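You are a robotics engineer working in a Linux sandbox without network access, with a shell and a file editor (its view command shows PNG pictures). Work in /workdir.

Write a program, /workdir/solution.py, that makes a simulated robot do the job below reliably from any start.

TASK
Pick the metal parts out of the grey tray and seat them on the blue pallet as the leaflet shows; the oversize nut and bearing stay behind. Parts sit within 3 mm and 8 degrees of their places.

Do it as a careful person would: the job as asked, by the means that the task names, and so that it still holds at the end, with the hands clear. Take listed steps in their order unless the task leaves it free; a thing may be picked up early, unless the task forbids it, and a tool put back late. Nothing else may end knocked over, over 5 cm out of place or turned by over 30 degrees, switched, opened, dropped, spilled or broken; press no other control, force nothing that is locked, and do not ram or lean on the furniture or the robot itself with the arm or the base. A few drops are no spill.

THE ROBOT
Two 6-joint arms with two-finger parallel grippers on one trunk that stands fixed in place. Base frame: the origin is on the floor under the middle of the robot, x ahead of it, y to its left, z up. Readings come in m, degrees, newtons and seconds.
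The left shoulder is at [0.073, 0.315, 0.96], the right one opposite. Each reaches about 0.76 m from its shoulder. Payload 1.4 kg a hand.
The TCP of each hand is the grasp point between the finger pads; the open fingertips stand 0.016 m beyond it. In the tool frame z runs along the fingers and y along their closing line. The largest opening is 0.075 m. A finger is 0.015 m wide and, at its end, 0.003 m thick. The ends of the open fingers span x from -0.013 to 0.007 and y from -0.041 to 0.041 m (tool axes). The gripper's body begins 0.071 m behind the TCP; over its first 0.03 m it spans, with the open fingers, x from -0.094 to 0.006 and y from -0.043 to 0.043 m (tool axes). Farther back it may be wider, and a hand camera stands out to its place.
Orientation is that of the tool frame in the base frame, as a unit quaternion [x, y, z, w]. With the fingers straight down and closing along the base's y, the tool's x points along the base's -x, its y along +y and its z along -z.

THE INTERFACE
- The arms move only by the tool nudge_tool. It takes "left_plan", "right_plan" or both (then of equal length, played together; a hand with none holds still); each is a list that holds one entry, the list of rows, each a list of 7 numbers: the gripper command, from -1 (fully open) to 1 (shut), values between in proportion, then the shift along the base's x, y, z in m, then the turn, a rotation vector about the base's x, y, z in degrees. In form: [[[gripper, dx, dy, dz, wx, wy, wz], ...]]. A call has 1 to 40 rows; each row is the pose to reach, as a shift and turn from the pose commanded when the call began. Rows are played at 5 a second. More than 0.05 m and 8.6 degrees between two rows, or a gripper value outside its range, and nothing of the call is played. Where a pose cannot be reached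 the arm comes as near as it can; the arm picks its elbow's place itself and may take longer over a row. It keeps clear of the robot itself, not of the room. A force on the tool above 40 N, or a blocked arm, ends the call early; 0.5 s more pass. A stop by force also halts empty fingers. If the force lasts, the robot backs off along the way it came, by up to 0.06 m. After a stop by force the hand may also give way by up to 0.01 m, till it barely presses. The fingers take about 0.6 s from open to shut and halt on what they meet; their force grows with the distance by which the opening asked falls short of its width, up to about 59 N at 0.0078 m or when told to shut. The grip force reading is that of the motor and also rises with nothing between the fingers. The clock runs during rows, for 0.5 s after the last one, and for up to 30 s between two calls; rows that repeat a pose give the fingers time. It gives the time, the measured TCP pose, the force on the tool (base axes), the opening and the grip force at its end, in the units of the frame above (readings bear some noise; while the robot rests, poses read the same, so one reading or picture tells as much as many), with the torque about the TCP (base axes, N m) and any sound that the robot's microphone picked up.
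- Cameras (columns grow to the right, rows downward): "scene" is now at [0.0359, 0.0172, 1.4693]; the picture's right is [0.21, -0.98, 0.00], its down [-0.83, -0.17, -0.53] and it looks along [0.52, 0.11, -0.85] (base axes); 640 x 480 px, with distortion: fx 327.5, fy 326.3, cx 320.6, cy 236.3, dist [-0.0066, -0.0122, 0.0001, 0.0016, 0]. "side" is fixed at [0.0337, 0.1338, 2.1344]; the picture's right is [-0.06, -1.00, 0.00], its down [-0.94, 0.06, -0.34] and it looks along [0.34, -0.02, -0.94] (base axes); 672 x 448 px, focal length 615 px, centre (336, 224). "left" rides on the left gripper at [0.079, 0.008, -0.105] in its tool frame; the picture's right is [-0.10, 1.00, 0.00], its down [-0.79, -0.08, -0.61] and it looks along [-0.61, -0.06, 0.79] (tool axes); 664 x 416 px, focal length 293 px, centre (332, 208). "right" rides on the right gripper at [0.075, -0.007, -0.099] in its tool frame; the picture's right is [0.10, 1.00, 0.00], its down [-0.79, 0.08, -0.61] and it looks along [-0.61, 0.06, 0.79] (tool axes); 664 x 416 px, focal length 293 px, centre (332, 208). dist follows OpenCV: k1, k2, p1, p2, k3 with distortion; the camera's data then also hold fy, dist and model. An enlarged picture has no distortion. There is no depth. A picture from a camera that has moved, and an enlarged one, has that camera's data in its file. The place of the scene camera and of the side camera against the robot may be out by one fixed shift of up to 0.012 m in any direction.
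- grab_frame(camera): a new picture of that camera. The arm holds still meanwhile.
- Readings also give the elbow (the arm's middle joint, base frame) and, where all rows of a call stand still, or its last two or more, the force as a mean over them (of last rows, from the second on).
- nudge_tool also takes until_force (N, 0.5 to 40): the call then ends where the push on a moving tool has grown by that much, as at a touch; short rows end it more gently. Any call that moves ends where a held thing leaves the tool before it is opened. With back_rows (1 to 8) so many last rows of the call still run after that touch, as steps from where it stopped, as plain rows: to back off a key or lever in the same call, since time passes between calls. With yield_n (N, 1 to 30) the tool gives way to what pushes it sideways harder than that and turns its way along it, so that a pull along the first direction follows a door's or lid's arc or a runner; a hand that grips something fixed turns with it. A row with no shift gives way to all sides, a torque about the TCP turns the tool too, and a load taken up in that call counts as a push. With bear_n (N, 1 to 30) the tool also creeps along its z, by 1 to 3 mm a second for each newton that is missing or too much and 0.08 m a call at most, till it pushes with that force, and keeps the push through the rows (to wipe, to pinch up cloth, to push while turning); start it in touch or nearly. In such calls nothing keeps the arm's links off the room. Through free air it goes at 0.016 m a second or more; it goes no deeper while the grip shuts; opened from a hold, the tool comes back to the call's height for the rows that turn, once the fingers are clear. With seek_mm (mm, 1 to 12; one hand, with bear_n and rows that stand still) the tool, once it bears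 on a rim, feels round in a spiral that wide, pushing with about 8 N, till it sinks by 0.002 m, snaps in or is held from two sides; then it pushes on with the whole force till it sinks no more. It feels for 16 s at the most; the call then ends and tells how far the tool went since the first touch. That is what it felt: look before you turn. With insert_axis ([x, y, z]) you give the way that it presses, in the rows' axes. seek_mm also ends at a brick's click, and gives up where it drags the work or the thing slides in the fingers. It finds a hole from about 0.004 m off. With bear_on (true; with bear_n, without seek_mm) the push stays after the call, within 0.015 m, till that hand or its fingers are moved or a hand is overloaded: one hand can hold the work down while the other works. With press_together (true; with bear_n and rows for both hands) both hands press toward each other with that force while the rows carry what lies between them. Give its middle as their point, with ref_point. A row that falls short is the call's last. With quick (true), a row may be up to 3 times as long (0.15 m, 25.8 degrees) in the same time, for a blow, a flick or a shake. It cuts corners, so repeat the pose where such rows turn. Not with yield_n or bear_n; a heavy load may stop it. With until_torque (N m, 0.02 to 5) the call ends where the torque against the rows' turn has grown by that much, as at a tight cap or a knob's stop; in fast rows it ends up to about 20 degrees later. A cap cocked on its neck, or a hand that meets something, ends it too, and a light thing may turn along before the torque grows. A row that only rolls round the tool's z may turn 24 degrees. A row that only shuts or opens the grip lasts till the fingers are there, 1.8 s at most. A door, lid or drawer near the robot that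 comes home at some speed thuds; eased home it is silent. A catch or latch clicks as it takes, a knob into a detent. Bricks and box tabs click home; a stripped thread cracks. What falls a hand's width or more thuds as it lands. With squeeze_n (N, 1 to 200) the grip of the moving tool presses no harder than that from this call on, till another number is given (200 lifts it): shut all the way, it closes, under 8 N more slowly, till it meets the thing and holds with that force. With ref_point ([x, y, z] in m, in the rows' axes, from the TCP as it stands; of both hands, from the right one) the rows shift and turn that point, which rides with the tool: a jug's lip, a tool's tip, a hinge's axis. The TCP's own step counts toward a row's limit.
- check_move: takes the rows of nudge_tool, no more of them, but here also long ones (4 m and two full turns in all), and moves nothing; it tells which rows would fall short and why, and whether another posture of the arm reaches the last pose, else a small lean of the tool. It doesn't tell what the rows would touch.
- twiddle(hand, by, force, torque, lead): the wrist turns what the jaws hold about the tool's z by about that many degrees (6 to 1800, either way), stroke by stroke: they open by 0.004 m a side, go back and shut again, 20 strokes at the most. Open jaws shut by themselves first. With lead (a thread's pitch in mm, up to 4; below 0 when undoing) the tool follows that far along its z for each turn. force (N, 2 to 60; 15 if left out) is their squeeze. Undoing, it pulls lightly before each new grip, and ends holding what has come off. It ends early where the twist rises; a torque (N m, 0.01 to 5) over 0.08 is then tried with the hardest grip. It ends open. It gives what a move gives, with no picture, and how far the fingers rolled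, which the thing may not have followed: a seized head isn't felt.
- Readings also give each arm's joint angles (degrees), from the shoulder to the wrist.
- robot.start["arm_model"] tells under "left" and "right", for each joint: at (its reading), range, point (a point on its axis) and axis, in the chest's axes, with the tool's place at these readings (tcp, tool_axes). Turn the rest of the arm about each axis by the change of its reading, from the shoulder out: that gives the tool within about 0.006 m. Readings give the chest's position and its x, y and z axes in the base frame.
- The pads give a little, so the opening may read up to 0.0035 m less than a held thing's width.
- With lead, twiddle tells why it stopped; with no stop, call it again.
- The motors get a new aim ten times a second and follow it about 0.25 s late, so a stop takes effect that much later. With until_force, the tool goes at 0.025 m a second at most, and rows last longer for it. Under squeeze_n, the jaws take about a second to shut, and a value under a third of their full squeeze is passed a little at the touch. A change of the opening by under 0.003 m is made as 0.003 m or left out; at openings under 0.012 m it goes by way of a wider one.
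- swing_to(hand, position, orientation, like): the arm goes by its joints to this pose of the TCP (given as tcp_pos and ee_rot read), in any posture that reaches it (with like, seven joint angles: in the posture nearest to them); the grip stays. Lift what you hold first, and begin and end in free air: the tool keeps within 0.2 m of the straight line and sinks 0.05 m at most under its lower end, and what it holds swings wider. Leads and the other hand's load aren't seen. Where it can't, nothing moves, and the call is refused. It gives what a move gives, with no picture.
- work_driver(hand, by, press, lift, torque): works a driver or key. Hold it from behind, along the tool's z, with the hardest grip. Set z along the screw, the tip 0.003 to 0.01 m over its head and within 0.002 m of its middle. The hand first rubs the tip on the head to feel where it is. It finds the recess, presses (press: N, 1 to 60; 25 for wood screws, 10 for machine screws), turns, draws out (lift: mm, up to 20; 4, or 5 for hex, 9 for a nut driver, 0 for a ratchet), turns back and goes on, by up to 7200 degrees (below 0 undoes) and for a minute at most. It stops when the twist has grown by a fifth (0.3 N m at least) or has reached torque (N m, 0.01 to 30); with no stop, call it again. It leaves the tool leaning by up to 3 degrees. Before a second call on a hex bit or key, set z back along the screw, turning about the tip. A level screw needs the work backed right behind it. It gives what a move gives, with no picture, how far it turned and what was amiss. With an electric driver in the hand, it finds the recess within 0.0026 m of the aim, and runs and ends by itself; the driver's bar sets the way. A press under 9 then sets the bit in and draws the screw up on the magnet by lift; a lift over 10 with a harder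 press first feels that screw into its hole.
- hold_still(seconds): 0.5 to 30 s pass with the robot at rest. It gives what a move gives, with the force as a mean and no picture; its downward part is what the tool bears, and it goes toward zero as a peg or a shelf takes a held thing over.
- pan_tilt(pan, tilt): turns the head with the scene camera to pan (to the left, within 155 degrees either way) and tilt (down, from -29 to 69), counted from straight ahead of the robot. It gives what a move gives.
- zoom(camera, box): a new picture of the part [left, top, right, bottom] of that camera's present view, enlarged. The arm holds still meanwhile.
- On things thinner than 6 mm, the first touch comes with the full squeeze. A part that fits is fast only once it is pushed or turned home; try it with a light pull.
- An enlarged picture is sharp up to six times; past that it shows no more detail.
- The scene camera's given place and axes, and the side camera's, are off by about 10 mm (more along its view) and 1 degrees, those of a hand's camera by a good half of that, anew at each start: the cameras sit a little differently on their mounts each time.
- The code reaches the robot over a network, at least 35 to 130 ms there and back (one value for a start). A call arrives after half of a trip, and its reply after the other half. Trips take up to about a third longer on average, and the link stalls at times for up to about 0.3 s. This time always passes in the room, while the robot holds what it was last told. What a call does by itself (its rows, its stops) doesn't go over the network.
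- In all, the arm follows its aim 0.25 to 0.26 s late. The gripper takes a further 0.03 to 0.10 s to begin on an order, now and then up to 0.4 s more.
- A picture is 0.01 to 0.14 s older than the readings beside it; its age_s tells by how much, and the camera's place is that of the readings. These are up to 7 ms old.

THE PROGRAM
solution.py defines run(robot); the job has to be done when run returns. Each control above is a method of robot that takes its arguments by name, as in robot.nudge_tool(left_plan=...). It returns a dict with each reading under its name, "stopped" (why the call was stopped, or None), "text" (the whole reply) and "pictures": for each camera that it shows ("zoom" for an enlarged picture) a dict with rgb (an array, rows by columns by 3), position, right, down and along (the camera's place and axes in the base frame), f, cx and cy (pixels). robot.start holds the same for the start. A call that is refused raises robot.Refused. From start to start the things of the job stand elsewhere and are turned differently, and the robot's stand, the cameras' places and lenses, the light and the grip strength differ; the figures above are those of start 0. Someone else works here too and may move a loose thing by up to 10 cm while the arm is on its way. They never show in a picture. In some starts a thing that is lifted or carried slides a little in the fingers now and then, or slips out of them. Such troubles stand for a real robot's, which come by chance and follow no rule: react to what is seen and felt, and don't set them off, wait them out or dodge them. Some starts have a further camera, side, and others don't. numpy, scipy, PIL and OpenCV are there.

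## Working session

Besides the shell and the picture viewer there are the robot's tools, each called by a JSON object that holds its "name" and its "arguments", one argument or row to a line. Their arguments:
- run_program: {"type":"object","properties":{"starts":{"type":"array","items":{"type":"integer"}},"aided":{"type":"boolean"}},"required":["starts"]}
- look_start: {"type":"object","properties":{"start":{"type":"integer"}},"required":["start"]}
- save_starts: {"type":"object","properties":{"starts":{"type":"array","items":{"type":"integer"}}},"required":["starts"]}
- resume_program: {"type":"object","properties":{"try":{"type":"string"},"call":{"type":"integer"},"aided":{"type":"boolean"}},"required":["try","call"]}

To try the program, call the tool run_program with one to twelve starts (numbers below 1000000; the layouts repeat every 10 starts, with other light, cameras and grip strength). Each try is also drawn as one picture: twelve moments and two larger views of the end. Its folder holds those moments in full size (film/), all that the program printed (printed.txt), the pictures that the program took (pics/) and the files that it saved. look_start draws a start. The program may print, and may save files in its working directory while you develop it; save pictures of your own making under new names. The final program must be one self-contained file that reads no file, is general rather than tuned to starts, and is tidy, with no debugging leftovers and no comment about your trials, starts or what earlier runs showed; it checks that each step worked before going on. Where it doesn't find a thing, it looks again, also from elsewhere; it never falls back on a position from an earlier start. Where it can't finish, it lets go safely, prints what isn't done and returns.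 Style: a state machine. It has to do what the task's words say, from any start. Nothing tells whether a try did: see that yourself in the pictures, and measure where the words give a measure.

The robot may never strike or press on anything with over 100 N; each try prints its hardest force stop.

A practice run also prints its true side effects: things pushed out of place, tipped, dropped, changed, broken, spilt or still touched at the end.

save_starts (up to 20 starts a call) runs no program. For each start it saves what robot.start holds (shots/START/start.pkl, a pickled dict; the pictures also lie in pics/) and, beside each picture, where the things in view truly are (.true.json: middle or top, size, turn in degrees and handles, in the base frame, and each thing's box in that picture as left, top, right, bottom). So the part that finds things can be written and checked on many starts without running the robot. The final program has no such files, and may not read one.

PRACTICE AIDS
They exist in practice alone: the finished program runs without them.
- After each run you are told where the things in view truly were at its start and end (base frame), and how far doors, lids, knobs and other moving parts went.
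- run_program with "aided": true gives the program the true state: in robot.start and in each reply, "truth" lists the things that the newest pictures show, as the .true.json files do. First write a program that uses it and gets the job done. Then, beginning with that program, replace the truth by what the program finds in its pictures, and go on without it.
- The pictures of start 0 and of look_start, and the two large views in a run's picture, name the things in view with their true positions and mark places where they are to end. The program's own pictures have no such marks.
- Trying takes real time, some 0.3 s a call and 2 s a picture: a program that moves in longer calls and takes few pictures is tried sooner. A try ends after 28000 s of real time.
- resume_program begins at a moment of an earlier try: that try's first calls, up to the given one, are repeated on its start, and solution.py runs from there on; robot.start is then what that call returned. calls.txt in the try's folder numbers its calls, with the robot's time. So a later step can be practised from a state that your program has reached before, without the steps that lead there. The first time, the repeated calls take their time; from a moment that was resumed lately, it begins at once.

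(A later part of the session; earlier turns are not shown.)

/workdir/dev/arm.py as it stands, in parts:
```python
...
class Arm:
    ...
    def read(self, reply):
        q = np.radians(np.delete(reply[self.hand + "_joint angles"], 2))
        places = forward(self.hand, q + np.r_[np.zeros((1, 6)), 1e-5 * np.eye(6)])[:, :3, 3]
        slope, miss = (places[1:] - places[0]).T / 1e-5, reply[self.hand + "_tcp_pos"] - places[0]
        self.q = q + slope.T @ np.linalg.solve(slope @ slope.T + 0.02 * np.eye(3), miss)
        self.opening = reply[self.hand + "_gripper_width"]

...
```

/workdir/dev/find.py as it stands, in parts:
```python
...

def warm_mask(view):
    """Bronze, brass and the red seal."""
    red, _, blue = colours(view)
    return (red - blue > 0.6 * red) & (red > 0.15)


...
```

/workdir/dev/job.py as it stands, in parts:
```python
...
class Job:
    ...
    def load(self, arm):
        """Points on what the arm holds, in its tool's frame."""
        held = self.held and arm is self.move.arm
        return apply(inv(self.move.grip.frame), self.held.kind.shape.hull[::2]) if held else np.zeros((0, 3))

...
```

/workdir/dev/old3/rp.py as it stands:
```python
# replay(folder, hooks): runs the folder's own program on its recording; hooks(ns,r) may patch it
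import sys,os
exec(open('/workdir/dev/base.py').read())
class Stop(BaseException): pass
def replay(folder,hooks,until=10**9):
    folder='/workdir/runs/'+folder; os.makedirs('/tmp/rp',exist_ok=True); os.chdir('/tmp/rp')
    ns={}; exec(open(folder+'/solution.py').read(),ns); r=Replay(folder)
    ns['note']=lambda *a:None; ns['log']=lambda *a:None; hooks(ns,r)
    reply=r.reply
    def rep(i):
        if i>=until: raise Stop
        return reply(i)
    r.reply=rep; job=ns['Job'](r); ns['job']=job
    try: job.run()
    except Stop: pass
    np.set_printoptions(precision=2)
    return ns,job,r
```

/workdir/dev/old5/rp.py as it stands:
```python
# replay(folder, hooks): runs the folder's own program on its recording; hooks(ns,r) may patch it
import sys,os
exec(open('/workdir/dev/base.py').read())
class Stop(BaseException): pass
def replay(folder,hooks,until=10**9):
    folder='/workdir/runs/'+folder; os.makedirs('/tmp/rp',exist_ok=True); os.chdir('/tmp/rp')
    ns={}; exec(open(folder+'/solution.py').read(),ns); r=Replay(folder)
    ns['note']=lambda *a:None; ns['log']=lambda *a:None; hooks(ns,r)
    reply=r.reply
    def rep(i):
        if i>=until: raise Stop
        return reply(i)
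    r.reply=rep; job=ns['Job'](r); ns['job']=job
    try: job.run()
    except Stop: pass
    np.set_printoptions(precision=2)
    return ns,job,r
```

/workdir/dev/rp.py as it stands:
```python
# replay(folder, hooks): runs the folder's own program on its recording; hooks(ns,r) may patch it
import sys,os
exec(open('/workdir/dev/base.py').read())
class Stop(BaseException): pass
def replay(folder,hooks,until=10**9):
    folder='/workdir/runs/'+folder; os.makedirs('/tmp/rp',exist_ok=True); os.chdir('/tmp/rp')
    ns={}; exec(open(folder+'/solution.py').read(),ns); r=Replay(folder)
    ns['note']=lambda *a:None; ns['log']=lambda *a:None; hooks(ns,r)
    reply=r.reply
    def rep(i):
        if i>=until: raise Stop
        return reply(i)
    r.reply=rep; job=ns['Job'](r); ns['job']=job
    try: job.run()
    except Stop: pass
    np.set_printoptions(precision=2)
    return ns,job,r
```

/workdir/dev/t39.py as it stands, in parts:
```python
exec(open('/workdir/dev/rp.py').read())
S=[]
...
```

{"name": "run_program", "arguments": {
  "starts": [30,31,32,33,34,35,36,37,38,39],
  "aided": true
}}

```text
start 30: the program ran to its end; ended at 1058 s after 613 calls; force stops 1, the hardest at 40 N; side effects: none; picture: runs/022_start30/film.png
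truly, at the start (base frame, m): kit pallet middle [0.513, -0.117, 0.761], turned -43.0 degrees; cap screw middle [0.521, 0.417, 0.812], turned 16.0 degrees; cap screw middle [0.548, 0.193, 0.812], turned -7.0 degrees; bronze bush middle [0.594, 0.44, 0.817], turned -82.0 degrees; bronze bush middle [0.543, 0.267, 0.817], turned -82.0 degrees; shaft collar middle [0.627, 0.182, 0.811], turned 118.0 degrees; shaft collar middle [0.469, 0.294, 0.811], turned -7.0 degrees; toothed pulley middle [0.527, 0.338, 0.817], turned -82.0 degrees; ball bearing middle [0.454, 0.358, 0.811], turned -82.0 degrees; steel nut middle [0.615, 0.312, 0.811], turned -68.0 degrees; steel nut middle [0.439, 0.421, 0.811], turned -41.0 degrees; parallel key middle [0.597, 0.37, 0.81], turned -20.0 degrees; parallel key middle [0.481, 0.17, 0.81], turned 22.0 degrees; oversize nut middle [0.462, 0.234, 0.813], turned -62.0 degrees; grey picking tray middle [0.53, 0.302, 0.799], turned 8.0 degrees
truly, at the end (base frame, m): kit pallet middle [0.513, -0.117, 0.761], turned -43.0 degrees; cap screw middle [0.479, -0.012, 0.775], turned -3.0 degrees; cap screw middle [0.52, -0.05, 0.775], turned 20.0 degrees; bronze bush middle [0.617, -0.14, 0.777], turned -156.0 degrees; bronze bush middle [0.572, -0.098, 0.777], turned -80.0 degrees; shaft collar middle [0.483, -0.09, 0.772], turned 146.0 degrees; shaft collar middle [0.443, -0.051, 0.772], turned 139.0 degrees; toothed pulley middle [0.532, -0.135, 0.778], turned -95.0 degrees; ball bearing middle [0.582, -0.178, 0.767], turned -167.0 degrees; steel nut middle [0.442, -0.125, 0.766], turned -103.0 degrees; steel nut middle [0.404, -0.089, 0.766], turned -163.0 degrees; parallel key middle [0.54, -0.217, 0.767], turned -43.0 degrees;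 parallel key middle [0.489, -0.169, 0.767], turned 137.0 degrees; oversize nut middle [0.462, 0.234, 0.813], turned -62.0 degrees; grey picking tray middle [0.53, 0.302, 0.799], turned 8.0 degrees
All twelve parts are seated.
real 891 cpu 122

start 31: the program ran to its end; ended at 880 s after 577 calls; force stops 1, the hardest at 40 N; side effects: none; picture: runs/022_start31/film.png
truly, at the start (base frame, m): kit pallet middle [0.451, -0.28, 0.761], turned -18.0 degrees; cap screw middle [0.406, 0.221, 0.812], turned 15.0 degrees; cap screw middle [0.43, -0.004, 0.812], turned -7.0 degrees; bronze bush middle [0.479, 0.243, 0.817], turned -83.0 degrees; bronze bush middle [0.425, 0.071, 0.817], turned -83.0 degrees; shaft collar middle [0.509, -0.015, 0.811], turned 117.0 degrees; shaft collar middle [0.352, 0.098, 0.811], turned -8.0 degrees; toothed pulley middle [0.411, 0.142, 0.817], turned -83.0 degrees; ball bearing middle [0.338, 0.163, 0.811], turned -83.0 degrees; steel nut middle [0.499, 0.115, 0.811], turned -69.0 degrees; steel nut middle [0.324, 0.226, 0.811], turned -42.0 degrees; parallel key middle [0.481, 0.173, 0.81], turned -21.0 degrees; parallel key middle [0.363, -0.025, 0.81], turned 21.0 degrees; oversize nut middle [0.345, 0.039, 0.813], turned -63.0 degrees; oversize bearing middle [0.493, 0.049, 0.811], turned -83.0 degrees; grey picking tray middle [0.413, 0.106, 0.799], turned 7.0 degrees
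truly, at the end (base frame, m): kit pallet middle [0.451, -0.28, 0.761], turned -18.0 degrees; cap screw middle [0.429, -0.216, 0.775], turned -7.0 degrees; cap screw middle [0.376, -0.199, 0.775], turned 0.0 degrees; bronze bush middle [0.555, -0.257, 0.777], turned -51.0 degrees; bronze bush middle [0.496, -0.238, 0.777], turned -165.0 degrees; shaft collar middle [0.412, -0.267, 0.772], turned 142.0 degrees; shaft collar middle [0.359, -0.25, 0.772], turned -5.0 degrees; toothed pulley middle [0.476, -0.288, 0.778], turned -142.0 degrees; ball bearing middle [0.54, -0.307, 0.767], turned -87.0 degrees; steel nut middle [0.391, -0.318, 0.766], turned 102.0 degrees; steel nut middle [0.341, -0.301, 0.766], turned 42.0 degrees; parallel key middle [0.519, -0.359, 0.767], turned -18.0 degrees; parallel key middle [0.452, -0.338, 0.767], turned -18.0 degrees
All twelve parts are seated.
real 797 cpu 122

start 32: the program ran to its end; ended at 1118 s after 679 calls; force stops 0; side effects: none; picture: runs/022_start32/film.png
truly, at the start (base frame, m): kit pallet middle [0.468, -0.264, 0.761], turned 64.0 degrees; cap screw middle [0.491, 0.262, 0.812], turned 9.0 degrees; cap screw middle [0.489, 0.036, 0.812], turned -14.0 degrees; bronze bush middle [0.566, 0.275, 0.817], turned -89.0 degrees; bronze bush middle [0.494, 0.111, 0.817], turned -89.0 degrees; shaft collar middle [0.567, 0.015, 0.811], turned 111.0 degrees; shaft collar middle [0.423, 0.146, 0.811], turned -14.0 degrees; toothed pulley middle [0.487, 0.183, 0.817], turned -89.0 degrees; ball bearing middle [0.417, 0.212, 0.811], turned -89.0 degrees; steel nut middle [0.571, 0.145, 0.811], turned -75.0 degrees; steel nut middle [0.41, 0.276, 0.811], turned -48.0 degrees; parallel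 key middle [0.561, 0.205, 0.81], turned -27.0 degrees; parallel key middle [0.421, 0.022, 0.81], turned 15.0 degrees; oversize nut middle [0.41, 0.088, 0.813], turned -69.0 degrees; oversize bearing middle [0.558, 0.081, 0.811], turned -89.0 degrees; grey picking tray middle [0.485, 0.147, 0.799], turned 1.0 degrees
truly, at the end (base frame, m): kit pallet middle [0.468, -0.264, 0.761], turned 64.0 degrees; cap screw middle [0.378, -0.327, 0.775], turned 17.0 degrees; cap screw middle [0.402, -0.276, 0.775], turned -67.0 degrees; bronze bush middle [0.46, -0.158, 0.777], turned -162.0 degrees; bronze bush middle [0.433, -0.213, 0.777], turned -80.0 degrees; shaft collar middle [0.45, -0.3, 0.772], turned 107.0 degrees; shaft collar middle [0.427, -0.35, 0.772], turned -119.0 degrees; toothed pulley middle [0.48, -0.24, 0.778], turned 172.0 degrees; ball bearing middle [0.507, -0.18, 0.767], turned 93.0 degrees; steel nut middle [0.497, -0.329, 0.766], turned -116.0 degrees; steel nut middle [0.474, -0.376, 0.766], turned -176.0 degrees; parallel key middle [0.555, -0.207, 0.767], turned -116.0 degrees; parallel key middle [0.525, -0.271, 0.767], turned 64.0 degrees
All twelve parts are seated.
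real 953 cpu 150

start 33: the program ran to its end; ended at 808 s after 491 calls; force stops 0; side effects: none; picture: runs/022_start33/film.png
truly, at the start (base frame, m): kit pallet middle [0.433, -0.393, 0.761], turned 93.0 degrees; cap screw middle [0.474, 0.161, 0.812], turned 9.0 degrees; cap screw middle [0.472, -0.065, 0.812], turned -14.0 degrees; bronze bush middle [0.549, 0.174, 0.817], turned -90.0 degrees; bronze bush middle [0.477, 0.01, 0.817], turned -90.0 degrees; shaft collar middle [0.549, -0.086, 0.811], turned 110.0 degrees; shaft collar middle [0.406, 0.045, 0.811], turned -15.0 degrees; toothed pulley middle [0.47, 0.082, 0.817], turned -90.0 degrees; ball bearing middle [0.4, 0.111, 0.811], turned -90.0 degrees; steel nut middle [0.554, 0.044, 0.811], turned -76.0 degrees; steel nut middle [0.393, 0.175, 0.811], turned -49.0 degrees; parallel key middle [0.544, 0.104, 0.81], turned -28.0 degrees; parallel key middle [0.403, -0.079, 0.81], turned 14.0 degrees; oversize nut middle [0.393, -0.013, 0.813], turned -70.0 degrees; oversize bearing middle [0.541, -0.02, 0.811], turned -90.0 degrees; grey picking tray middle [0.468, 0.046, 0.799], turned 0.0 degrees
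truly, at the end (base frame, m): kit pallet middle [0.433, -0.393, 0.761], turned 93.0 degrees; cap screw middle [0.385, -0.492, 0.775], turned 73.0 degrees; cap screw middle [0.382, -0.436, 0.775], turned -38.0 degrees; bronze bush middle [0.374, -0.304, 0.777], turned 150.0 degrees; bronze bush middle [0.377, -0.366, 0.777], turned -35.0 degrees; shaft collar middle [0.435, -0.433, 0.772], turned -64.0 degrees; shaft collar middle [0.438, -0.489, 0.772], turned -25.0 degrees; toothed pulley middle [0.432, -0.367, 0.778], turned -159.0 degrees; ball bearing middle [0.426, -0.301, 0.767], turned 23.0 degrees; steel nut middle [0.492, -0.488, 0.766], turned -88.0 degrees; steel nut middle [0.49, -0.436, 0.766], turned -146.0 degrees; parallel key middle [0.483, -0.303, 0.767], turned 93.0 degrees; parallel key middle [0.486, -0.373, 0.767], turned -86.0 degrees
All twelve parts are seated.
real 721 cpu 107

start 34: the program ran to its end; ended at 1142 s after 680 calls; force stops 0; side effects: none; picture: runs/022_start34/film.png
truly, at the start (base frame, m): kit pallet middle [0.517, -0.282, 0.761], turned 170.0 degrees; cap screw middle [0.533, 0.283, 0.812], turned 4.0 degrees; cap screw middle [0.513, 0.058, 0.812], turned -18.0 degrees; bronze bush middle [0.608, 0.29, 0.817], turned -94.0 degrees; bronze bush middle [0.523, 0.132, 0.817], turned -94.0 degrees; shaft collar middle [0.588, 0.031, 0.811], turned 106.0 degrees; shaft collar middle [0.456, 0.173, 0.811], turned -19.0 degrees; toothed pulley middle [0.522, 0.204, 0.817], turned -94.0 degrees; ball bearing middle [0.454, 0.239, 0.811], turned -94.0 degrees; steel nut middle [0.603, 0.16, 0.811], turned -80.0 degrees; steel nut middle [0.453, 0.303, 0.811], turned -53.0 degrees; parallel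 key middle [0.598, 0.221, 0.81], turned -32.0 degrees; parallel key middle [0.443, 0.049, 0.81], turned 10.0 degrees; oversize nut middle [0.438, 0.116, 0.813], turned -74.0 degrees; oversize bearing middle [0.585, 0.098, 0.811], turned -94.0 degrees; grey picking tray middle [0.518, 0.168, 0.799], turned -4.0 degrees
truly, at the end (base frame, m): kit pallet middle [0.517, -0.282, 0.761], turned 170.0 degrees; cap screw middle [0.603, -0.351, 0.775], turned 77.0 degrees; cap screw middle [0.548, -0.342, 0.775], turned -25.0 degrees; bronze bush middle [0.417, -0.32, 0.777], turned 177.0 degrees; bronze bush middle [0.478, -0.33, 0.777], turned 35.0 degrees; shaft collar middle [0.557, -0.288, 0.772], turned -133.0 degrees; shaft collar middle [0.612, -0.298, 0.772], turned -122.0 degrees; toothed pulley middle [0.491, -0.277, 0.778], turned -169.0 degrees; ball bearing middle [0.426, -0.268, 0.767], turned 159.0 degrees; steel nut middle [0.572, -0.236, 0.766], turned -10.0 degrees; steel nut middle [0.624, -0.245, 0.766], turned 170.0 degrees; parallel key middle [0.44, -0.214, 0.767], turned -10.0 degrees; parallel key middle [0.508, -0.225, 0.767], turned -10.0 degrees
All twelve parts are seated.
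real 935 cpu 130

start 35: the program ran to its end; ended at 1021 s after 639 calls; force stops 0; side effects: none; picture: runs/022_start35/film.png
truly, at the start (base frame, m): kit pallet middle [0.419, -0.241, 0.761], turned -160.0 degrees; cap screw middle [0.374, 0.344, 0.812], turned 10.0 degrees; cap screw middle [0.375, 0.118, 0.812], turned -13.0 degrees; bronze bush middle [0.448, 0.359, 0.817], turned -89.0 degrees; bronze bush middle [0.378, 0.193, 0.817], turned -89.0 degrees; shaft collar middle [0.452, 0.099, 0.811], turned 111.0 degrees; shaft collar middle [0.307, 0.228, 0.811], turned -14.0 degrees; toothed pulley middle [0.37, 0.265, 0.817], turned -89.0 degrees; ball bearing middle [0.3, 0.294, 0.811], turned -89.0 degrees; steel nut middle [0.455, 0.229, 0.811], turned -75.0 degrees; steel nut middle [0.292, 0.357, 0.811], turned -48.0 degrees; parallel key middle [0.444, 0.289, 0.81], turned -27.0 degrees; parallel key middle [0.306, 0.104, 0.81], turned 15.0 degrees; grey picking tray middle [0.369, 0.229, 0.799], turned 1.0 degrees; oversize nut middle [0.295, 0.169, 0.813], turned -69.0 degrees; oversize bearing middle [0.443, 0.165, 0.811], turned -89.0 degrees
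truly, at the end (base frame, m): kit pallet middle [0.419, -0.241, 0.761], turned -160.0 degrees; cap screw middle [0.529, -0.257, 0.775], turned 16.0 degrees; cap screw middle [0.476, -0.277, 0.775], turned -21.0 degrees; bronze bush middle [0.352, -0.324, 0.777], turned -115.0 degrees; bronze bush middle [0.41, -0.302, 0.777], turned -155.0 degrees; shaft collar middle [0.457, -0.227, 0.772], turned 8.0 degrees; shaft collar middle [0.51, -0.207, 0.772], turned -103.0 degrees; toothed pulley middle [0.395, -0.25, 0.778], turned -175.0 degrees; ball bearing middle [0.334, -0.274, 0.767], turned 173.0 degrees; steel nut middle [0.444, -0.174, 0.766], turned -100.0 degrees; steel nut middle [0.492, -0.156, 0.766], turned -160.0 degrees; parallel key middle [0.317, -0.221, 0.767], turned -160.0 degrees; parallel key middle [0.384, -0.197, 0.767], turned 20.0 degrees; grey picking tray middle [0.369, 0.229, 0.799], turned 1.0 degrees; oversize nut middle [0.295, 0.17, 0.813], turned -69.0 degrees
All twelve parts are seated.
real 946 cpu 154

start 36: the program ran to its end; ended at 1077 s after 645 calls; force stops 0; side effects: none; picture: runs/022_start36/film.png
truly, at the start (base frame, m): kit pallet middle [0.506, -0.187, 0.761], turned -23.0 degrees; cap screw middle [0.479, 0.346, 0.812], turned 15.0 degrees; cap screw middle [0.502, 0.122, 0.812], turned -8.0 degrees; bronze bush middle [0.553, 0.368, 0.817], turned -83.0 degrees; bronze bush middle [0.499, 0.196, 0.817], turned -83.0 degrees; shaft collar middle [0.581, 0.11, 0.811], turned 117.0 degrees; shaft collar middle [0.425, 0.224, 0.811], turned -8.0 degrees; toothed pulley middle [0.484, 0.267, 0.817], turned -83.0 degrees; ball bearing middle [0.411, 0.289, 0.811], turned -83.0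 degrees; steel nut middle [0.572, 0.239, 0.811], turned -69.0 degrees; steel nut middle [0.397, 0.352, 0.811], turned -42.0 degrees; parallel key middle [0.555, 0.298, 0.81], turned -21.0 degrees; parallel key middle [0.435, 0.1, 0.81], turned 21.0 degrees; oversize nut middle [0.418, 0.165, 0.813], turned -63.0 degrees; grey picking tray middle [0.486, 0.231, 0.799], turned 7.0 degrees; oversize bearing middle [0.566, 0.174, 0.811], turned -83.0 degrees
truly, at the end (base frame, m): kit pallet middle [0.506, -0.187, 0.761], turned -23.0 degrees; cap screw middle [0.439, -0.1, 0.775], turned -27.0 degrees; cap screw middle [0.491, -0.122, 0.775], turned 42.0 degrees; bronze bush middle [0.612, -0.174, 0.777], turned -17.0 degrees; bronze bush middle [0.555, -0.15, 0.777], turned 164.0 degrees; shaft collar middle [0.418, -0.15, 0.772], turned 132.0 degrees; shaft collar middle [0.47, -0.172, 0.772], turned 179.0 degrees; toothed pulley middle [0.531, -0.198, 0.778], turned -111.0 degrees; ball bearing middle [0.592, -0.22, 0.767], turned -101.0 degrees; steel nut middle [0.395, -0.199, 0.766], turned -143.0 degrees; steel nut middle [0.443, -0.219, 0.766], turned -83.0 degrees; parallel key middle [0.567, -0.272, 0.767], turned -23.0 degrees; parallel key middle [0.502, -0.244, 0.767], turned -23.0 degrees
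All twelve parts are seated.
real 925 cpu 139

start 37: the program ran to its end; ended at 830 s after 500 calls; force stops 1, the hardest at 40 N; side effects: none; picture: runs/022_start37/film.png
truly, at the start (base frame, m): kit pallet middle [0.433, -0.335, 0.761], turned -11.0 degrees; cap screw middle [0.47, 0.166, 0.812], turned 6.0 degrees; cap screw middle [0.458, -0.06, 0.812], turned -16.0 degrees; bronze bush middle [0.546, 0.176, 0.817], turned -92.0 degrees; bronze bush middle [0.466, 0.015, 0.817], turned -92.0 degrees; shaft collar middle [0.535, -0.084, 0.811], turned 108.0 degrees; shaft collar middle [0.397, 0.053, 0.811], turned -17.0 degrees; toothed pulley middle [0.462, 0.087, 0.817], turned -92.0 degrees; ball bearing middle [0.393, 0.119, 0.811], turned -92.0 degrees; steel nut middle [0.545, 0.046, 0.811], turned -78.0 degrees; steel nut middle [0.39, 0.183, 0.811], turned -51.0 degrees; parallel key middle [0.537, 0.106, 0.81], turned -30.0 degrees; parallel key middle [0.389, -0.071, 0.81], turned 12.0 degrees; oversize nut middle [0.381, -0.004, 0.813], turned -72.0 degrees; oversize bearing middle [0.529, -0.017, 0.811], turned -92.0 degrees; grey picking tray middle [0.459, 0.051, 0.799], turned -2.0 degrees
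truly, at the end (base frame, m): kit pallet middle [0.433, -0.335, 0.761], turned -11.0 degrees; cap screw middle [0.349, -0.263, 0.775], turned -46.0 degrees; cap screw middle [0.404, -0.274, 0.775], turned -22.0 degrees; bronze bush middle [0.533, -0.3, 0.777], turned -155.0 degrees; bronze bush middle [0.472, -0.287, 0.777], turned -18.0 degrees; shaft collar middle [0.393, -0.327, 0.772], turned -82.0 degrees; shaft collar middle [0.338, -0.316, 0.772], turned -7.0 degrees; toothed pulley middle [0.458, -0.339, 0.778], turned -157.0 degrees; ball bearing middle [0.524, -0.35, 0.767], turned -101.0 degrees; steel nut middle [0.326, -0.369, 0.766], turned 170.0 degrees; steel nut middle [0.377, -0.378, 0.766], turned -131.0 degrees; parallel key middle [0.509, -0.405, 0.767], turned -11.0 degrees; parallel key middle [0.44, -0.391, 0.767], turned -11.0 degrees
All twelve parts are seated.
real 707 cpu 107

start 38: the program ran to its end; ended at 1004 s after 601 calls; force stops 0; side effects: none; picture: runs/022_start38/film.png
truly, at the start (base frame, m): kit pallet middle [0.459, -0.278, 0.761], turned 152.0 degrees; cap screw middle [0.448, 0.31, 0.812], turned 9.0 degrees; cap screw middle [0.447, 0.084, 0.812], turned -14.0 degrees; bronze bush middle [0.523, 0.324, 0.817], turned -89.0 degrees; bronze bush middle [0.451, 0.159, 0.817], turned -89.0 degrees; shaft collar middle [0.524, 0.064, 0.811], turned 111.0 degrees; shaft collar middle [0.381, 0.195, 0.811], turned -14.0 degrees; toothed pulley middle [0.444, 0.231, 0.817], turned -89.0 degrees; ball bearing middle [0.374, 0.26, 0.811], turned -89.0 degrees; steel nut middle [0.529, 0.194, 0.811], turned -75.0 degrees; steel nut middle [0.367, 0.324, 0.811], turned -48.0 degrees; parallel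 key middle [0.518, 0.254, 0.81], turned -27.0 degrees; parallel key middle [0.378, 0.071, 0.81], turned 15.0 degrees; oversize nut middle [0.367, 0.136, 0.813], turned -69.0 degrees; oversize bearing middle [0.515, 0.13, 0.811], turned -89.0 degrees; grey picking tray middle [0.443, 0.195, 0.799], turned 1.0 degrees
truly, at the end (base frame, m): kit pallet middle [0.459, -0.278, 0.761], turned 152.0 degrees; cap screw middle [0.519, -0.371, 0.775], turned -2.0 degrees; cap screw middle [0.469, -0.345, 0.775], turned -23.0 degrees; bronze bush middle [0.353, -0.283, 0.777], turned -110.0 degrees; bronze bush middle [0.407, -0.312, 0.777], turned 77.0 degrees; shaft collar middle [0.494, -0.297, 0.772], turned 49.0 degrees; shaft collar middle [0.544, -0.324, 0.772], turned -35.0 degrees; toothed pulley middle [0.436, -0.267, 0.778], turned -139.0 degrees; ball bearing middle [0.377, -0.238, 0.767], turned -37.0 degrees; steel nut middle [0.525, -0.252, 0.766], turned 152.0 degrees; steel nut middle [0.571, -0.276, 0.766], turned -28.0 degrees; parallel key middle [0.407, -0.19, 0.767], turned -28.0 degrees; parallel key middle [0.469, -0.222, 0.767], turned -28.0 degrees; oversize nut middle [0.367, 0.136, 0.813], turned -69.0 degrees; grey picking tray middle [0.443, 0.195, 0.799], turned 1.0 degrees
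All twelve parts are seated.
real 864 cpu 123

start 39: the program ran to its end; ended at 826 s after 505 calls; force stops 0; side effects: none; picture: runs/022_start39/film.png
truly, at the start (base frame, m): kit pallet middle [0.432, -0.32, 0.761], turned 145.0 degrees; cap screw middle [0.43, 0.218, 0.812], turned 6.0 degrees; cap screw middle [0.417, -0.008, 0.812], turned -17.0 degrees; bronze bush middle [0.505, 0.228, 0.817], turned -92.0 degrees; bronze bush middle [0.425, 0.067, 0.817], turned -92.0 degrees; shaft collar middle [0.493, -0.032, 0.811], turned 108.0 degrees; shaft collar middle [0.357, 0.106, 0.811], turned -17.0 degrees; toothed pulley middle [0.422, 0.139, 0.817], turned -92.0 degrees; ball bearing middle [0.353, 0.172, 0.811], turned -92.0 degrees; steel nut middle [0.504, 0.098, 0.811], turned -78.0 degrees; steel nut middle [0.35, 0.236, 0.811], turned -51.0 degrees; parallel key middle [0.497, 0.158, 0.81], turned -30.0 degrees; parallel key middle [0.348, -0.018, 0.81], turned 12.0 degrees; oversize nut middle [0.34, 0.048, 0.813], turned -72.0 degrees; oversize bearing middle [0.488, 0.034, 0.811], turned -92.0 degrees; grey picking tray middle [0.418, 0.103, 0.799], turned -2.0 degrees
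truly, at the end (base frame, m): kit pallet middle [0.432, -0.32, 0.761], turned 145.0 degrees; cap screw middle [0.434, -0.387, 0.775], turned 80.0 degrees; cap screw middle [0.48, -0.419, 0.775], turned -30.0 degrees; bronze bush middle [0.325, -0.312, 0.777], turned -2.0 degrees; bronze bush middle [0.376, -0.348, 0.777], turned -69.0 degrees; shaft collar middle [0.464, -0.342, 0.772], turned 129.0 degrees; shaft collar middle [0.51, -0.375, 0.772], turned -64.0 degrees; toothed pulley middle [0.411, -0.305, 0.778], turned -148.0 degrees; ball bearing middle [0.355, -0.269, 0.767], turned -118.0 degrees; steel nut middle [0.543, -0.331, 0.766], turned -95.0 degrees; steel nut middle [0.5, -0.302, 0.766], turned 25.0 degrees; parallel key middle [0.39, -0.226, 0.767], turned -35.0 degrees; parallel key middle [0.448, -0.265, 0.767], turned -35.0 degrees
All twelve parts are seated.
real 746 cpu 115
```

```bash
cd /workdir/dev; python judge.py '022_*'; for s in 30 31 32 33 34 35 36 37 38 39; do echo "== $s"; grep -E "stopped|reach|sound|LOST|ROUTE|SETTLE|FAULT|NONE|search|swept|sits|still|locate|wiggled|let_go|look_round" ../runs/022_start$s/log.txt | cut -c1-130; done
```

```text
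022_start30 calls 613 OK [] [] All twelve parts are seated. real 891 cpu 122
022_start31 calls 577 OK [] [] All twelve parts are seated. real 797 cpu 122
022_start32 calls 679 OK [] [] All twelve parts are seated. real 953 cpu 150
022_start33 calls 491 OK [] [] All twelve parts are seated. real 721 cpu 107
022_start34 calls 680 OK [] [] All twelve parts are seated. real 935 cpu 130
022_start35 calls 639 OK [] [] All twelve parts are seated. real 946 cpu 154
022_start36 calls 645 OK [] [] All twelve parts are seated. real 925 cpu 139
022_start37 calls 500 OK [] [] All twelve parts are seated. real 707 cpu 107
022_start38 calls 601 OK [] [] All twelve parts are seated. real 864 cpu 123
022_start39 calls 505 OK [] [] All twelve parts are seated. real 746 cpu 115
== 30
271 [stopped] stopped in row 6 (right hand): the force on the tool passed its limit at 40 N (the readings are from after the stop)
275 SETTLE True [ 0.1 -0.4 -0.5  0.3 -0.1 -0. ]
453 wiggled [-0.6  2.1 -0.8]
480 wiggled [-0.4 -1.4  2.3]
508 wiggled [-1.1  0.8  2. ]
== 31
16   locate Pallet 0.73
17   locate Pallet 0.12
18   locate Pallet 0.08
24   swept tray ('oversize nut', 0) 0.32 [492.7  -6.8 834.9]
25   swept table None 0.0 [ 340.3 -796.5  770.9]
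29 ROUTE LACKS 0.6
51 ROUTE LACKS 0.6
68   locate Pallet 0.72
69   locate Pallet 0.74
70   locate Pallet 0.12
71   locate Pallet 0.08
73   swept tray None 0.0 [492.7  -6.8 834.9]
74   swept table None 0.0 [ 339.7 -798.2  770.9]
88 [stopped] stopped in row 1 (right hand): the force on the tool passed its limit at 40 N (the readings are from after the stop);
89 ROUTE LACKS 0.6
90 SETTLE True [-0.2 -0.1  0.1 -0.1  0.2  0.1]
94   locate Pallet 0.72
95   locate Pallet 0.73
96   locate Pallet 0.12
97   locate Pallet 0.08
100   swept tray None 0.0 [492.7  -6.8 834.9]
101   swept table None 0.0 [ 307.7 -808.   770.9]
124 ROUTE LACKS 0.6
129   locate Pallet 0.71
130   locate Pallet 0.72
131   locate Pallet 0.12
132   locate Pallet 0.09
134   swept tray None 0.0 [492.7  -6.8 834.9]
135   swept table None 0.0 [ 307.7 -806.7  770.9]
154   locate Pallet 0.72
155   locate Pallet 0.72
156   locate Pallet 0.12
157   locate Pallet 0.09
160   swept tray None 0.0 [492.7  -6.8 834.9]
161   swept table None 0.0 [ 307.1 -808.4  770.9]
183 wiggled [ 0.3 -3.3  2.9]
191   locate Pallet 0.70
192   locate Pallet 0.71
193   locate Pallet 0.10
194   locate Pallet 0.10
196   swept tray None 0.0 [492.7  -6.8 834.9]
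197   swept table None 0.0 [ 305.7 -807.5  770.9]
224   locate Pallet 0.72
225   locate Pallet 0.73
226   locate Pallet 0.13
227   locate Pallet 0.10
229   swept tray None 0.0 [492.7  -6.8 834.9]
230   swept table None 0.0 [ 309.6 -807.1  770.9]
250   locate Pallet 0.75
251   locate Pallet 0.75
252   locate Pallet 0.13
253   locate Pallet 0.10
255   swept tray None 0.0 [492.7  -6.8 834.9]
256   swept table None 0.0 [ 309.7 -808.1  770.9]
285   swept tray None 0.0 [492.7  -6.8 834.9]
286   swept table None 0.0 [ 306.4 -804.5  770.9]
286 search
291   swept pallet None 0.0 [ 347.8 -168.3  795.9]
== 32
55 ROUTE LACKS 0.6
120 ROUTE LACKS 0.6
143 ROUTE LACKS 0.6
226 SETTLE False [ 0.  -2.7  5.8 -2.6  0.1  0.2]
275 SETTLE False [0.  1.6 1.1 3.3 0.  0. ]
638 SETTLE False [ 0.2 -3.   3.  -2.5  0.   0. ]
== 33
165 ROUTE LACKS 0.6
221   still pulley 0.13 0.0
303   locate Pallet 0.75
350 wiggled [1.5 1.2 2.3]
== 34
89 ROUTE LACKS 0.6
122 wiggled [4.1 0.9 1.4]
146 ROUTE LACKS 0.6
206   locate Pallet 0.75
364 ROUTE LACKS 0.6
418   locate Pallet 0.76
543 wiggled [-2.   0.4  3. ]
594 wiggled [-0.4  0.6  1.9]
== 35
27   swept tray ('screw', 86) 0.53 [380.1 349.9 804.2]
31 ROUTE LACKS 0.6
131   locate Pallet 0.72
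132   locate Pallet 0.73
133   locate Pallet 0.14
134   locate Pallet 0.09
157   locate Pallet 0.73
158   locate Pallet 0.73
159   locate Pallet 0.12
160   locate Pallet 0.09
191   locate Pallet 0.69
192   locate Pallet 0.70
193   locate Pallet 0.12
194   locate Pallet 0.11
222   locate Pallet 0.70
223   locate Pallet 0.70
224   locate Pallet 0.16
225   locate Pallet 0.13
246   locate Pallet 0.70
247   locate Pallet 0.70
248   locate Pallet 0.15
249   locate Pallet 0.13
275   locate Pallet 0.71
276   locate Pallet 0.71
277   locate Pallet 0.18
278   locate Pallet 0.11
306   locate Pallet 0.70
307   locate Pallet 0.69
308   locate Pallet 0.18
309   locate Pallet 0.11
335   locate Pallet 0.69
336   locate Pallet 0.69
337   locate Pallet 0.17
338   locate Pallet 0.12
359   locate Pallet 0.69
360   locate Pallet 0.68
361   locate Pallet 0.17
362   locate Pallet 0.12
392   locate Pallet 0.71
393   locate Pallet 0.71
394   locate Pallet 0.18
395   locate Pallet 0.14
396 ROUTE LACKS 0.6
398   locate Pallet 0.71
399   locate Pallet 0.71
400   locate Pallet 0.18
401   locate Pallet 0.14
403 ROUTE LACKS 0.6
405   locate Pallet 0.71
406   locate Pallet 0.71
407   locate Pallet 0.18
408   locate Pallet 0.14
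410 ROUTE LACKS 0.6
412   locate Pallet 0.71
413   locate Pallet 0.70
414   locate Pallet 0.18
415   locate Pallet 0.14
440   locate Pallet 0.71
441   locate Pallet 0.71
442   locate Pallet 0.18
443   locate Pallet 0.14
463 ROUTE LACKS 0.6
468   locate Pallet 0.74
469   locate Pallet 0.74
470   locate Pallet 0.15
471   locate Pallet 0.12
493   locate Pallet 0.74
494   locate Pallet 0.74
495   locate Pallet 0.16
496   locate Pallet 0.12
525   locate Pallet 0.75
546 wiggled [-2.8 -0.5  2. ]
554   locate Pallet 0.75
555   locate Pallet 0.75
556   locate Pallet 0.15
557   locate Pallet 0.12
629 wiggled [0.1 1.1 2.3]
== 36
464   locate Pallet 0.75
476 SETTLE False [-0.1 -0.7  2.6 -1.  -0.  -0.3]
485 wiggled [-0.2  2.4  1.6]
515   locate Pallet 0.76
539 wiggled [-0.5  1.   2. ]
546   locate Pallet 0.76
594   sits key 0.99 1.81 0.06
595   sits key 0.96 1.82 0.06
620   sits key 0.99 1.55 0.05
== 37
46 ROUTE LACKS 0.6
106   swept table ('screw', 86) 0.48 [314.3 444.1 766.2]
181 ROUTE LACKS 0.6
282 ROUTE LACKS 0.6
417 [stopped] stopped in row 4 (right hand): the force on the tool passed its limit at 40 N (the readings are from after the stop)
421 SETTLE True [-0.1  0.4 -1.1  0.6  0.   0.1]
== 38
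26 ROUTE LACKS 0.6
176 SETTLE False [-0.1 -2.   3.5 -1.2  0.3  0.2]
254 wiggled [-0.7  1.3  1.5]
482 wiggled [-0.4  1.9  1.5]
561 wiggled [0.8 0.8 0.3]
== 39
24   swept tray ('nut', 0) 0.44 [508.   90.8 825.1]
172   locate Pallet 0.75
198   locate Pallet 0.75
199   locate Pallet 0.76
221   locate Pallet 0.74
242 ROUTE LACKS 0.6
299   locate Pallet 0.75
```

```bash
cd /workdir/dev; python lg.py 022_start30 258 280; python lg.py 022_start31 76 92;  python lg.py 022_start37 405 424; python lg.py 022_start35 385 420 | sed 's/|locate[^|]*|//g'; python lg.py 022_start36 575 645; python lg.py 022_start31 280 320 | sed 's/|locate[^|]*|//g'; ls ../runs/022_start31/ | grep -E "n002|n029" | tr '\n' ' '
```

```text
== 022_start30
H.81 P.94 H.82 P.93 ..... |[stopped] stopped in row 6 (right hand): the force on the tool passed | i1 |SETTLE True [ 0.1 -0.4 -0.5 0.3 -0.1 -0. ]|
== 022_start31
P.78 T.71 . g16.6 > R6.7 a102 t15 j8 @0.26,-0.38,0.77 P.85 d0 |[stopped] stopped in row 1 (right hand): the force on the tool passed | |ROUTE LACKS 0.6| |SETTLE True [-0.2 -0.1 0.1 -0.1 0.2 0.1]|
== 022_start37
. g22.7 > R0.9 a32 t32 j-3 seat H.89 P.85 H.91 P.84 . |[stopped] stopped in row 4 (right hand): the force on the tool passed | i1 |SETTLE True [-0.1 0.4 -1.1 0.6 0. 0.1]|
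== 022_start35
    
396 bearing L3.3 a0 t0 j1 @0.31,0.30,0.79 |ROUTE LACKS 0.6|     
403 bearing L3.3 a0 t0 j-1 @0.31,0.30,0.79 |ROUTE LACKS 0.6|     
410 bearing L5.6 a0 t0 j-24 @0.31,0.30,0.79 |ROUTE LACKS 0.6|     
417 bearing L6.7 a-21 t-22 j11 @0.31,0.30,0.79
== 022_start36
P.90 T.92 . g19.1 > L3.7 a11 t11 j46 @0.36,-0.06,0.74 P.87 d1 |sits key 0.99 1.81 0.06| |sits key 0.96 1.82 0.06| 
596 key R0.3 a11 t12 j34 @0.50,-0.24,0.76 P.80 T.91 . g19.0 > R0.1 a11 t11 j34 seat H.84 P.82 H.85 P.80 . i-1 |sits key 0.99 1.55 0.05| 
621 key R0.6 a11 t11 j44 @0.36,-0.06,0.74 P.85 T.88 . g19.2 > R0.4 a11 t11 j30 seat H.80 P.83 H.76 P.75 . i0 |finish|
== 022_start31
|swept tray None 0.0 [492.7 -6.8 834.9]| |swept table None 0.0 [ 306.4 -804.5 770.9]| |search| P.89 |swept pallet None 0.0 [ 347.8 -168.3 795.9]| 
293 collar R0.3 a11 t12 j0 @0.33,0.11,0.82 P.84 T.76 .. g31.0 > R0.2 a11 t12 j-48 seat H.82 P.79 H.83 P.80 . i0 
320 collar R1.4 a21 t22 j28 @0.49,-0.01,0.82
n0027_pallet_.jpg n0029_pallet_.jpg n0295_pallet_.jpg n0296_take_collar.jpg 
```

```bash
cd /workdir/dev; cat calls.py | head -20; python calls.py 022_start31 84 91; python calls.py 022_start30 268 274; cat > t40.py <<'EOF'
exec(open('/workdir/dev/rp.py').read())
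def hooks(ns,r):
    old=ns['route']
    def route(arm,relief,goal,points,wanted):
        stops,lack=old(arm,relief,goal,points,wanted)
        if abs(lack-.6)<1e-6:
            st=[arm.q,*stops]; way=np.concatenate([np.linspace(a,b,30) for a,b in zip(st,st[1:])])
            P=ns['apply'](ns['forward'](arm.hand,way),ns['BULK']); x,y,z=np.moveaxis(P,-1,0)
            d=np.minimum(np.minimum(.175-.02*(z>.92)-x,.5-abs(y)),1.12-z); i=np.unravel_index(d.argmax(),d.shape)
            print(r.i if hasattr(r,'i') else '',arm.hand,'from',np.degrees(arm.q).round(),'to',np.degrees(goal).round(),'depth %.0f'%(d.max()*1e3),'at',i[0],'/',len(way),P[i].round(3),flush=True)
        return stops,lack
    ns['route']=route
replay(sys.argv[1],hooks,int(sys.argv[2]))
EOF
export OMP_NUM_THREADS=1; (python t40.py 022_start35 470 > /tmp/a.txt 2>&1 &  python t40.py 022_start37 290 > /tmp/b.txt 2>&1; python t40.py 022_start32 150 >> /tmp/b.txt 2>&1; wait); cat /tmp/a.txt /tmp/b.txt
```

```text
# calls.py run lo hi : readings of the moving arm per call
import pickle,sys,numpy as np
np.set_printoptions(precision=0,suppress=True,linewidth=200)
R=pickle.load(open('/workdir/runs/%s/rec.pkl'%sys.argv[1],'rb'))['log']
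for i in range(int(sys.argv[2]),int(sys.argv[3])):
    n,k,b=R[i]
    h='left' if 'left_plan' in k else 'right' if 'right_plan' in k else k.get('hand')
    if h: print(i+1,n[:5],h[0],len(k.get(h+'_plan',[[]])[0]),np.array(b[h+'_tcp_pos'])*1e3,'q',np.delete(b[h+'_joint angles'],2),'F',np.array(b[h+'_force']),'T',np.array(b[h+'_wrist_torque'])*10,'w%.0f'%(b[h+'_gripper_width']*1e3),b['stopped'] or '')
86 nudge r 6 [ 323. -401.  759.] q [-21.  24. 132.  14.  92.   8.] F [-0. -1.  1.] T [-0.  1.  0.] w17 
87 nudge r 3 [ 322. -401.  755.] q [-21.  24. 132.  14.  92.   8.] F [-4. -0.  9.] T [ 0.  0. -0.] w17 
88 nudge r 2 [ 321. -400.  753.] q [-21.  25. 132.  13.  92.   8.] F [-0.  0.  1.] T [ 0. -1.  0.] w30 stopped in row 1 (right hand): the force on the tool passed its limit at 40 N (the readings are from after the stop); the commanded pose is now the measured one
89 nudge r 4 [ 319. -400.  778.] q [-21.  20. 131.  20.  92.   8.] F [-1. -0. -3.] T [-0. -0. -0.] w30 
90 nudge r 11 [ 220. -503. 1023.] q [-52.   2.  92.  80.  90.  -0.] F [-2.  4. -5.] T [-1. -0. -0.] w30 
91 swing r 0 [ 220. -504. 1023.] q [-52.   2.  92.  80.  90.  -0.] F [ 2. -0.  1.] T [ 0.  0. -0.] w30 
269 nudge r 4 [ 615. -147.  808.] q [15. 59. 59. 32. 87. -1.] F [3. 2. 1.] T [ 0.  1. -1.] w20 
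270 nudge r 4 [ 613. -144.  808.] q [15. 59. 59. 32. 87. -0.] F [3. 1. 1.] T [-0.  0.  0.] w20 
271 nudge r 6 [ 614. -144.  789.] q [15. 60. 60. 29. 87. -0.] F [-0.  1.  1.] T [-0.  0.  0.] w20 stopped in row 6 (right hand): the force on the tool passed its limit at 40 N (the readings are from after the stop); the commanded pose is now the measured one
272 nudge r 1 [ 614. -144.  789.] q [15. 60. 60. 29. 87. -0.] F [-0.  1.  1.] T [-0.  0. -0.] w20 
273 nudge r 2 [ 613. -144.  788.] q [15. 60. 60. 29. 87. -0.] F [ 0. -0. -1.] T [-0.  0. -0.] w34 
274 nudge r 4 [ 612. -144.  809.] q [15. 59. 58. 33. 87. -1.] F [-2. -1. -2.] T [ 0. -1. -0.] w34 
31 left from [ 16. -33. 129.  59.  84. -69.] to [-33.  -7. 123.  61.  59.  60.] depth 24 at 12 / 30 [0.1 0.3 1. ]
396 left from [-52.   2.  92.  80.  90.  -0.] to [  2.   7. 119.  54.  90.   1.] depth 7 at 2 / 30 [0.1 0.4 1.1]
403 left from [-52.   2.  92.  80.  90.  -0.] to [  2.   8. 119.  55.  90.  -1.] depth 7 at 2 / 30 [0.1 0.4 1.1]
410 left from [-52.   2.  92.  80.  90.  -0.] to [  6.   7. 120.  55.  90. -24.] depth 9 at 3 / 30 [0.1 0.4 1.1]
463 right from [  7.  13. 132.  32.  77. -76.] to [-52.   2.  92.  80.  90.   0.] depth 12 at 56 / 60 [ 0.1 -0.4  1.1]
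46 right from [ -23.  -37.  132.   59.   77. -113.] to [-29.  -6. 136.  42.  64.  83.] depth 36 at 11 / 30 [ 0.1 -0.4  1. ]
181 right from [ 12.   4. 160. -41. 109.  14.] to [-52.   2.  92.  80.  90.   0.] depth 11 at 58 / 60 [ 0.1 -0.4  1.1]
282 right from [ -2.  13. 131.  31.  79. -65.] to [-52.   2.  92.  80.  90.   0.] depth 13 at 27 / 30 [ 0.1 -0.4  1.1]
55 right from [   5.  -23.  142.   35.  102. -107.] to [ 26. -14. 128.  54. 108. 111.] depth 11 at 17 / 30 [ 0.1 -0.3  1. ]
120 right from [ -8.   2. 160. -31.  81.  -6.] to [-52.   2.  92.  80.  90.   0.] depth 10 at 58 / 60 [ 0.1 -0.4  1.1]
143 left from [-29.  21. 129.  17.  91.   2.] to [-52.   2.  92.  80.  90.   0.] depth 10 at 27 / 30 [0.1 0.4 1.1]
```

```bash
cd /workdir/dev; python - <<'EOF'
import pickle,numpy as np,glob
np.set_printoptions(precision=2,suppress=True)
R=pickle.load(open('../runs/022_start31/rec.pkl','rb'))
for n in R['notes']:
    if n[1]=='identify' and 19<=n[0]<=25: print(n[0],n[2],round(n[3],2),n[4][0])
print([ (i+1,l[1].get('box')) for i,l in enumerate(R['log'][:26]) if l[0]=='zoom'])
EOF
ls ../runs/022_start31/pics | head -24 | tr '\n' ' '
```

```text
20 bush 0.35 [0.58 0.47 0.68 0.04 0.  ]
20 bearing 0.85 [0.99 1.   0.68 0.84 0.  ]
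21 screw 0.22 [ 1.    0.33  0.54  0.02 86.2 ]
21 screw 0.19 [ 1.    0.31  0.53  0.02 86.2 ]
21 pulley 0.39 [1.   0.58 0.59 0.13 0.  ]
21 nut 0.29 [1.   0.21 0.39 0.01 0.  ]
21 key 0.36 [1.   0.4  0.48 0.06 0.  ]
21 oversize nut 0.39 [1.   0.48 0.55 0.09 0.  ]
21 oversize bearing 0.87 [1.   1.   0.6  0.87 0.  ]
22 screw 0.24 [ 1.    0.38  0.49  0.03 86.2 ]
22 screw 0.12 [ 1.    0.37  0.49  0.02 86.2 ]
22 pulley 0.68 [1.   1.   0.87 0.68 0.  ]
22 nut 0.33 [1.   0.49 0.85 0.08 0.  ]
22 key 0.22 [1.   0.62 0.61 0.08 0.  ]
22 oversize nut 0.25 [1.   0.91 0.87 0.21 0.  ]
22 oversize bearing 0.15 [1.   0.97 0.46 0.13 0.  ]
23 screw 0.4 [ 1.    0.71  0.74  0.2  86.2 ]
23 screw 0.34 [ 1.    0.63  0.68  0.14 86.2 ]
23 pulley 0.15 [1.   0.76 0.54 0.09 0.  ]
23 nut 0.2 [1.   0.52 0.75 0.05 0.  ]
23 key 0.85 [1.   1.   0.79 0.85 0.  ]
23 oversize nut 0.17 [1.   0.75 0.62 0.1  0.  ]
23 oversize bearing 0.07 [1.   0.96 0.37 0.05 0.  ]
23 screw 0.23 [ 1.    0.33  0.25  0.01 86.2 ]
23 screw 0.1 [ 1.    0.36  0.28  0.01 86.2 ]
23 pulley 0.27 [1.   0.79 0.4  0.14 0.  ]
23 nut 0.37 [1.   0.64 0.68 0.15 0.  ]
23 key 0.25 [1.   0.8  0.43 0.14 0.  ]
23 oversize nut 0.79 [1.   1.   0.6  0.79 0.  ]
23 oversize bearing 0.16 [1.   1.   0.28 0.09 0.  ]
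23 screw 0.34 [ 1.    0.73  0.7   0.18 86.2 ]
23 screw 0.43 [ 1.    0.81  0.75  0.28 86.2 ]
23 pulley 0.15 [1.   0.69 0.44 0.06 0.  ]
23 nut 0.25 [1.   0.54 0.67 0.07 0.  ]
23 key 0.86 [1.   1.   0.66 0.86 0.  ]
23 oversize nut 0.18 [1.   0.74 0.54 0.1  0.  ]
23 oversize bearing 0.1 [1.   1.   0.36 0.07 0.  ]
23 bush 0.9 [0.82 1.   0.73 0.74 0.  ]
23 collar 0.29 [0.55 0.83 0.55 0.11 0.  ]
24 bush 0.83 [0.86 1.   0.74 0.71 0.  ]
24 collar 0.25 [0.52 0.75 0.54 0.07 0.  ]
24 pulley 0.34 [1.   0.99 0.3  0.2  0.  ]
24 nut 0.79 [1.   1.   0.61 0.79 0.  ]
24 oversize nut 0.19 [1.   1.   0.36 0.13 0.  ]
24 collar 0.72 [0.9  1.   0.58 0.65 0.  ]
24 screw 0.3 [ 1.    1.    0.52  0.3  86.2 ]
24 screw 0.76 [ 1.    1.    0.52  0.76 86.2 ]
24 pulley 0.29 [1.   0.55 0.19 0.03 0.  ]
24 nut 0.31 [1.   0.38 0.27 0.02 0.  ]
24 key 0.28 [1.   0.99 0.35 0.19 0.  ]
24 oversize nut 0.25 [1.   0.69 0.28 0.07 0.  ]
24 oversize bearing 0.13 [1.   0.97 0.19 0.05 0.  ]
24 screw 0.86 [ 1.    1.    0.58  0.86 86.2 ]
24 screw 0.31 [ 1.    0.88  0.52  0.24 86.2 ]
24 pulley 0.23 [1.   0.55 0.22 0.03 0.  ]
24 nut 0.27 [1.   0.45 0.36 0.04 0.  ]
24 key 0.32 [1.   0.98 0.4  0.25 0.  ]
24 oversize nut 0.23 [1.   0.7  0.3  0.07 0.  ]
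24 oversize bearing 0.11 [1.   0.95 0.21 0.04 0.  ]
24 pulley 0.26 [1.   0.97 0.34 0.16 0.  ]
24 nut 0.39 [1.   0.76 0.51 0.23 0.  ]
24 key 0.24 [1.   0.76 0.32 0.09 0.  ]
24 oversize nut 0.42 [1.   1.   0.38 0.32 0.  ]
24 oversize bearing 0.18 [1.   1.   0.2  0.07 0.  ]
24 pulley 0.35 [ 1.    0.99  0.38  0.26 90.  ]
24 pulley 0.34 [ 1.    0.9   0.44  0.25 90.  ]
24 pulley 0.19 [  1.     0.95   0.46   0.15 127.  ]
24 pulley 0.24 [  1.     0.97   0.45   0.21 127.  ]
24 pulley 0.23 [  1.     1.     0.34   0.16 180.  ]
24 nut 0.48 [ 1.    0.8   0.57  0.31 90.  ]
24 nut 0.48 [ 1.    0.8   0.57  0.31 90.  ]
24 key 0.16 [ 1.    0.43  0.27  0.02 90.  ]
24 key 0.16 [ 1.    0.43  0.27  0.02 90.  ]
24 pulley 0.34 [1.   0.94 0.31 0.19 0.  ]
24 nut 0.79 [1.   1.   0.64 0.79 0.  ]
24 oversize nut 0.18 [1.   1.   0.37 0.13 0.  ]
[(3, [214.6, 105.8, 449.7, 253.1]), (5, [214.6, 105.8, 449.7, 253.1]), (9, [214.8, 106.7, 450.3, 254.2]), (11, [214.8, 106.7, 450.3, 254.2]), (15, [167.7, 193.0, 372.9, 346.9]), (16, [340.3, 213.5, 483.1, 320.6]), (17, [364.8, 156.0, 471.5, 236.0]), (18, [300.2, 161.7, 406.8, 241.7]), (19, [170.2, 193.0, 376.0, 347.4]), (20, [194.7, 248.5, 301.4, 328.5]), (21, [244.3, 196.0, 351.0, 276.0]), (22, [207.5, 222.8, 314.1, 302.8]), (23, [273.5, 239.2, 380.2, 319.2]), (24, [172.4, 200.5, 279.0, 280.5]), (25, [533.3, 251.8, 640.0, 331.8])]
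000_left.json 000_left.png 000_right.json 000_right.png 000_scene.json 000_scene.png 000_side.json 000_side.png 003_zoom.json 003_zoom.png 006_zoom.json 006_zoom.png 011_zoom.json 011_zoom.png 013_zoom.json 013_zoom.png 017_scene.json 017_scene.png 018_zoom.json 018_zoom.png 019_zoom.json 019_zoom.png 020_zoom.json 020_zoom.png 
```

```bash
cd /workdir/dev; ls ../runs/022_start31/pics | grep png | sed -n 9,22p | tr '\n' ' '; cat > t41.py <<'EOF'
exec(open('/workdir/dev/rp.py').read())
K=[0]
def hooks(ns,r):
    old=ns['identify']
    def identify(view,patch,ground,kinds):
        s,p=old(view,patch,ground,kinds)
        if s<.55:
            im=(view.rgb[:,:,::-1]*255).astype('u1').copy(); o=im.copy()
            warm=ns['warm_mask'](view); R,G,B=ns['colours'](view)
            print('patch',patch.sum(),'warm',(warm&patch).sum(),'median rgb',np.median(view.rgb[patch],0),'hue',np.median(G[warm&patch]/R[warm&patch]) if (warm&patch).any() else None,'(r-b)/r',np.percentile(((R-B)/R)[patch],[25,50,75,90]))
            c,_=cv2.findContours(patch.astype('u1'),cv2.RETR_LIST,cv2.CHAIN_APPROX_NONE); cv2.drawContours(im,c,-1,(0,0,255),1)
            cv2.imwrite('/tmp/id%d.png'%K[0],im); K[0]+=1
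        return s,p
    ns['identify']=identify
replay(sys.argv[1],hooks,int(sys.argv[2]))
EOF
export OMP_NUM_THREADS=1; python t41.py 022_start31 25
```

```text
017_scene.png 018_zoom.png 019_zoom.png 020_zoom.png 021_zoom.png 022_zoom.png 023_zoom.png 024_zoom.png 025_zoom.png 026_zoom.png 027_zoom.png 028_zoom.png 031_left.png 034_left.png patch 2214 warm 314 median rgb [0.6 0.5 0.2] hue 0.9521443 (r-b)/r [0.5 0.6 0.6 0.7]
patch 2697 warm 0 median rgb [0.1 0.1 0.1] hue None (r-b)/r [-0.2 -0.2  0.1  0.1]
```

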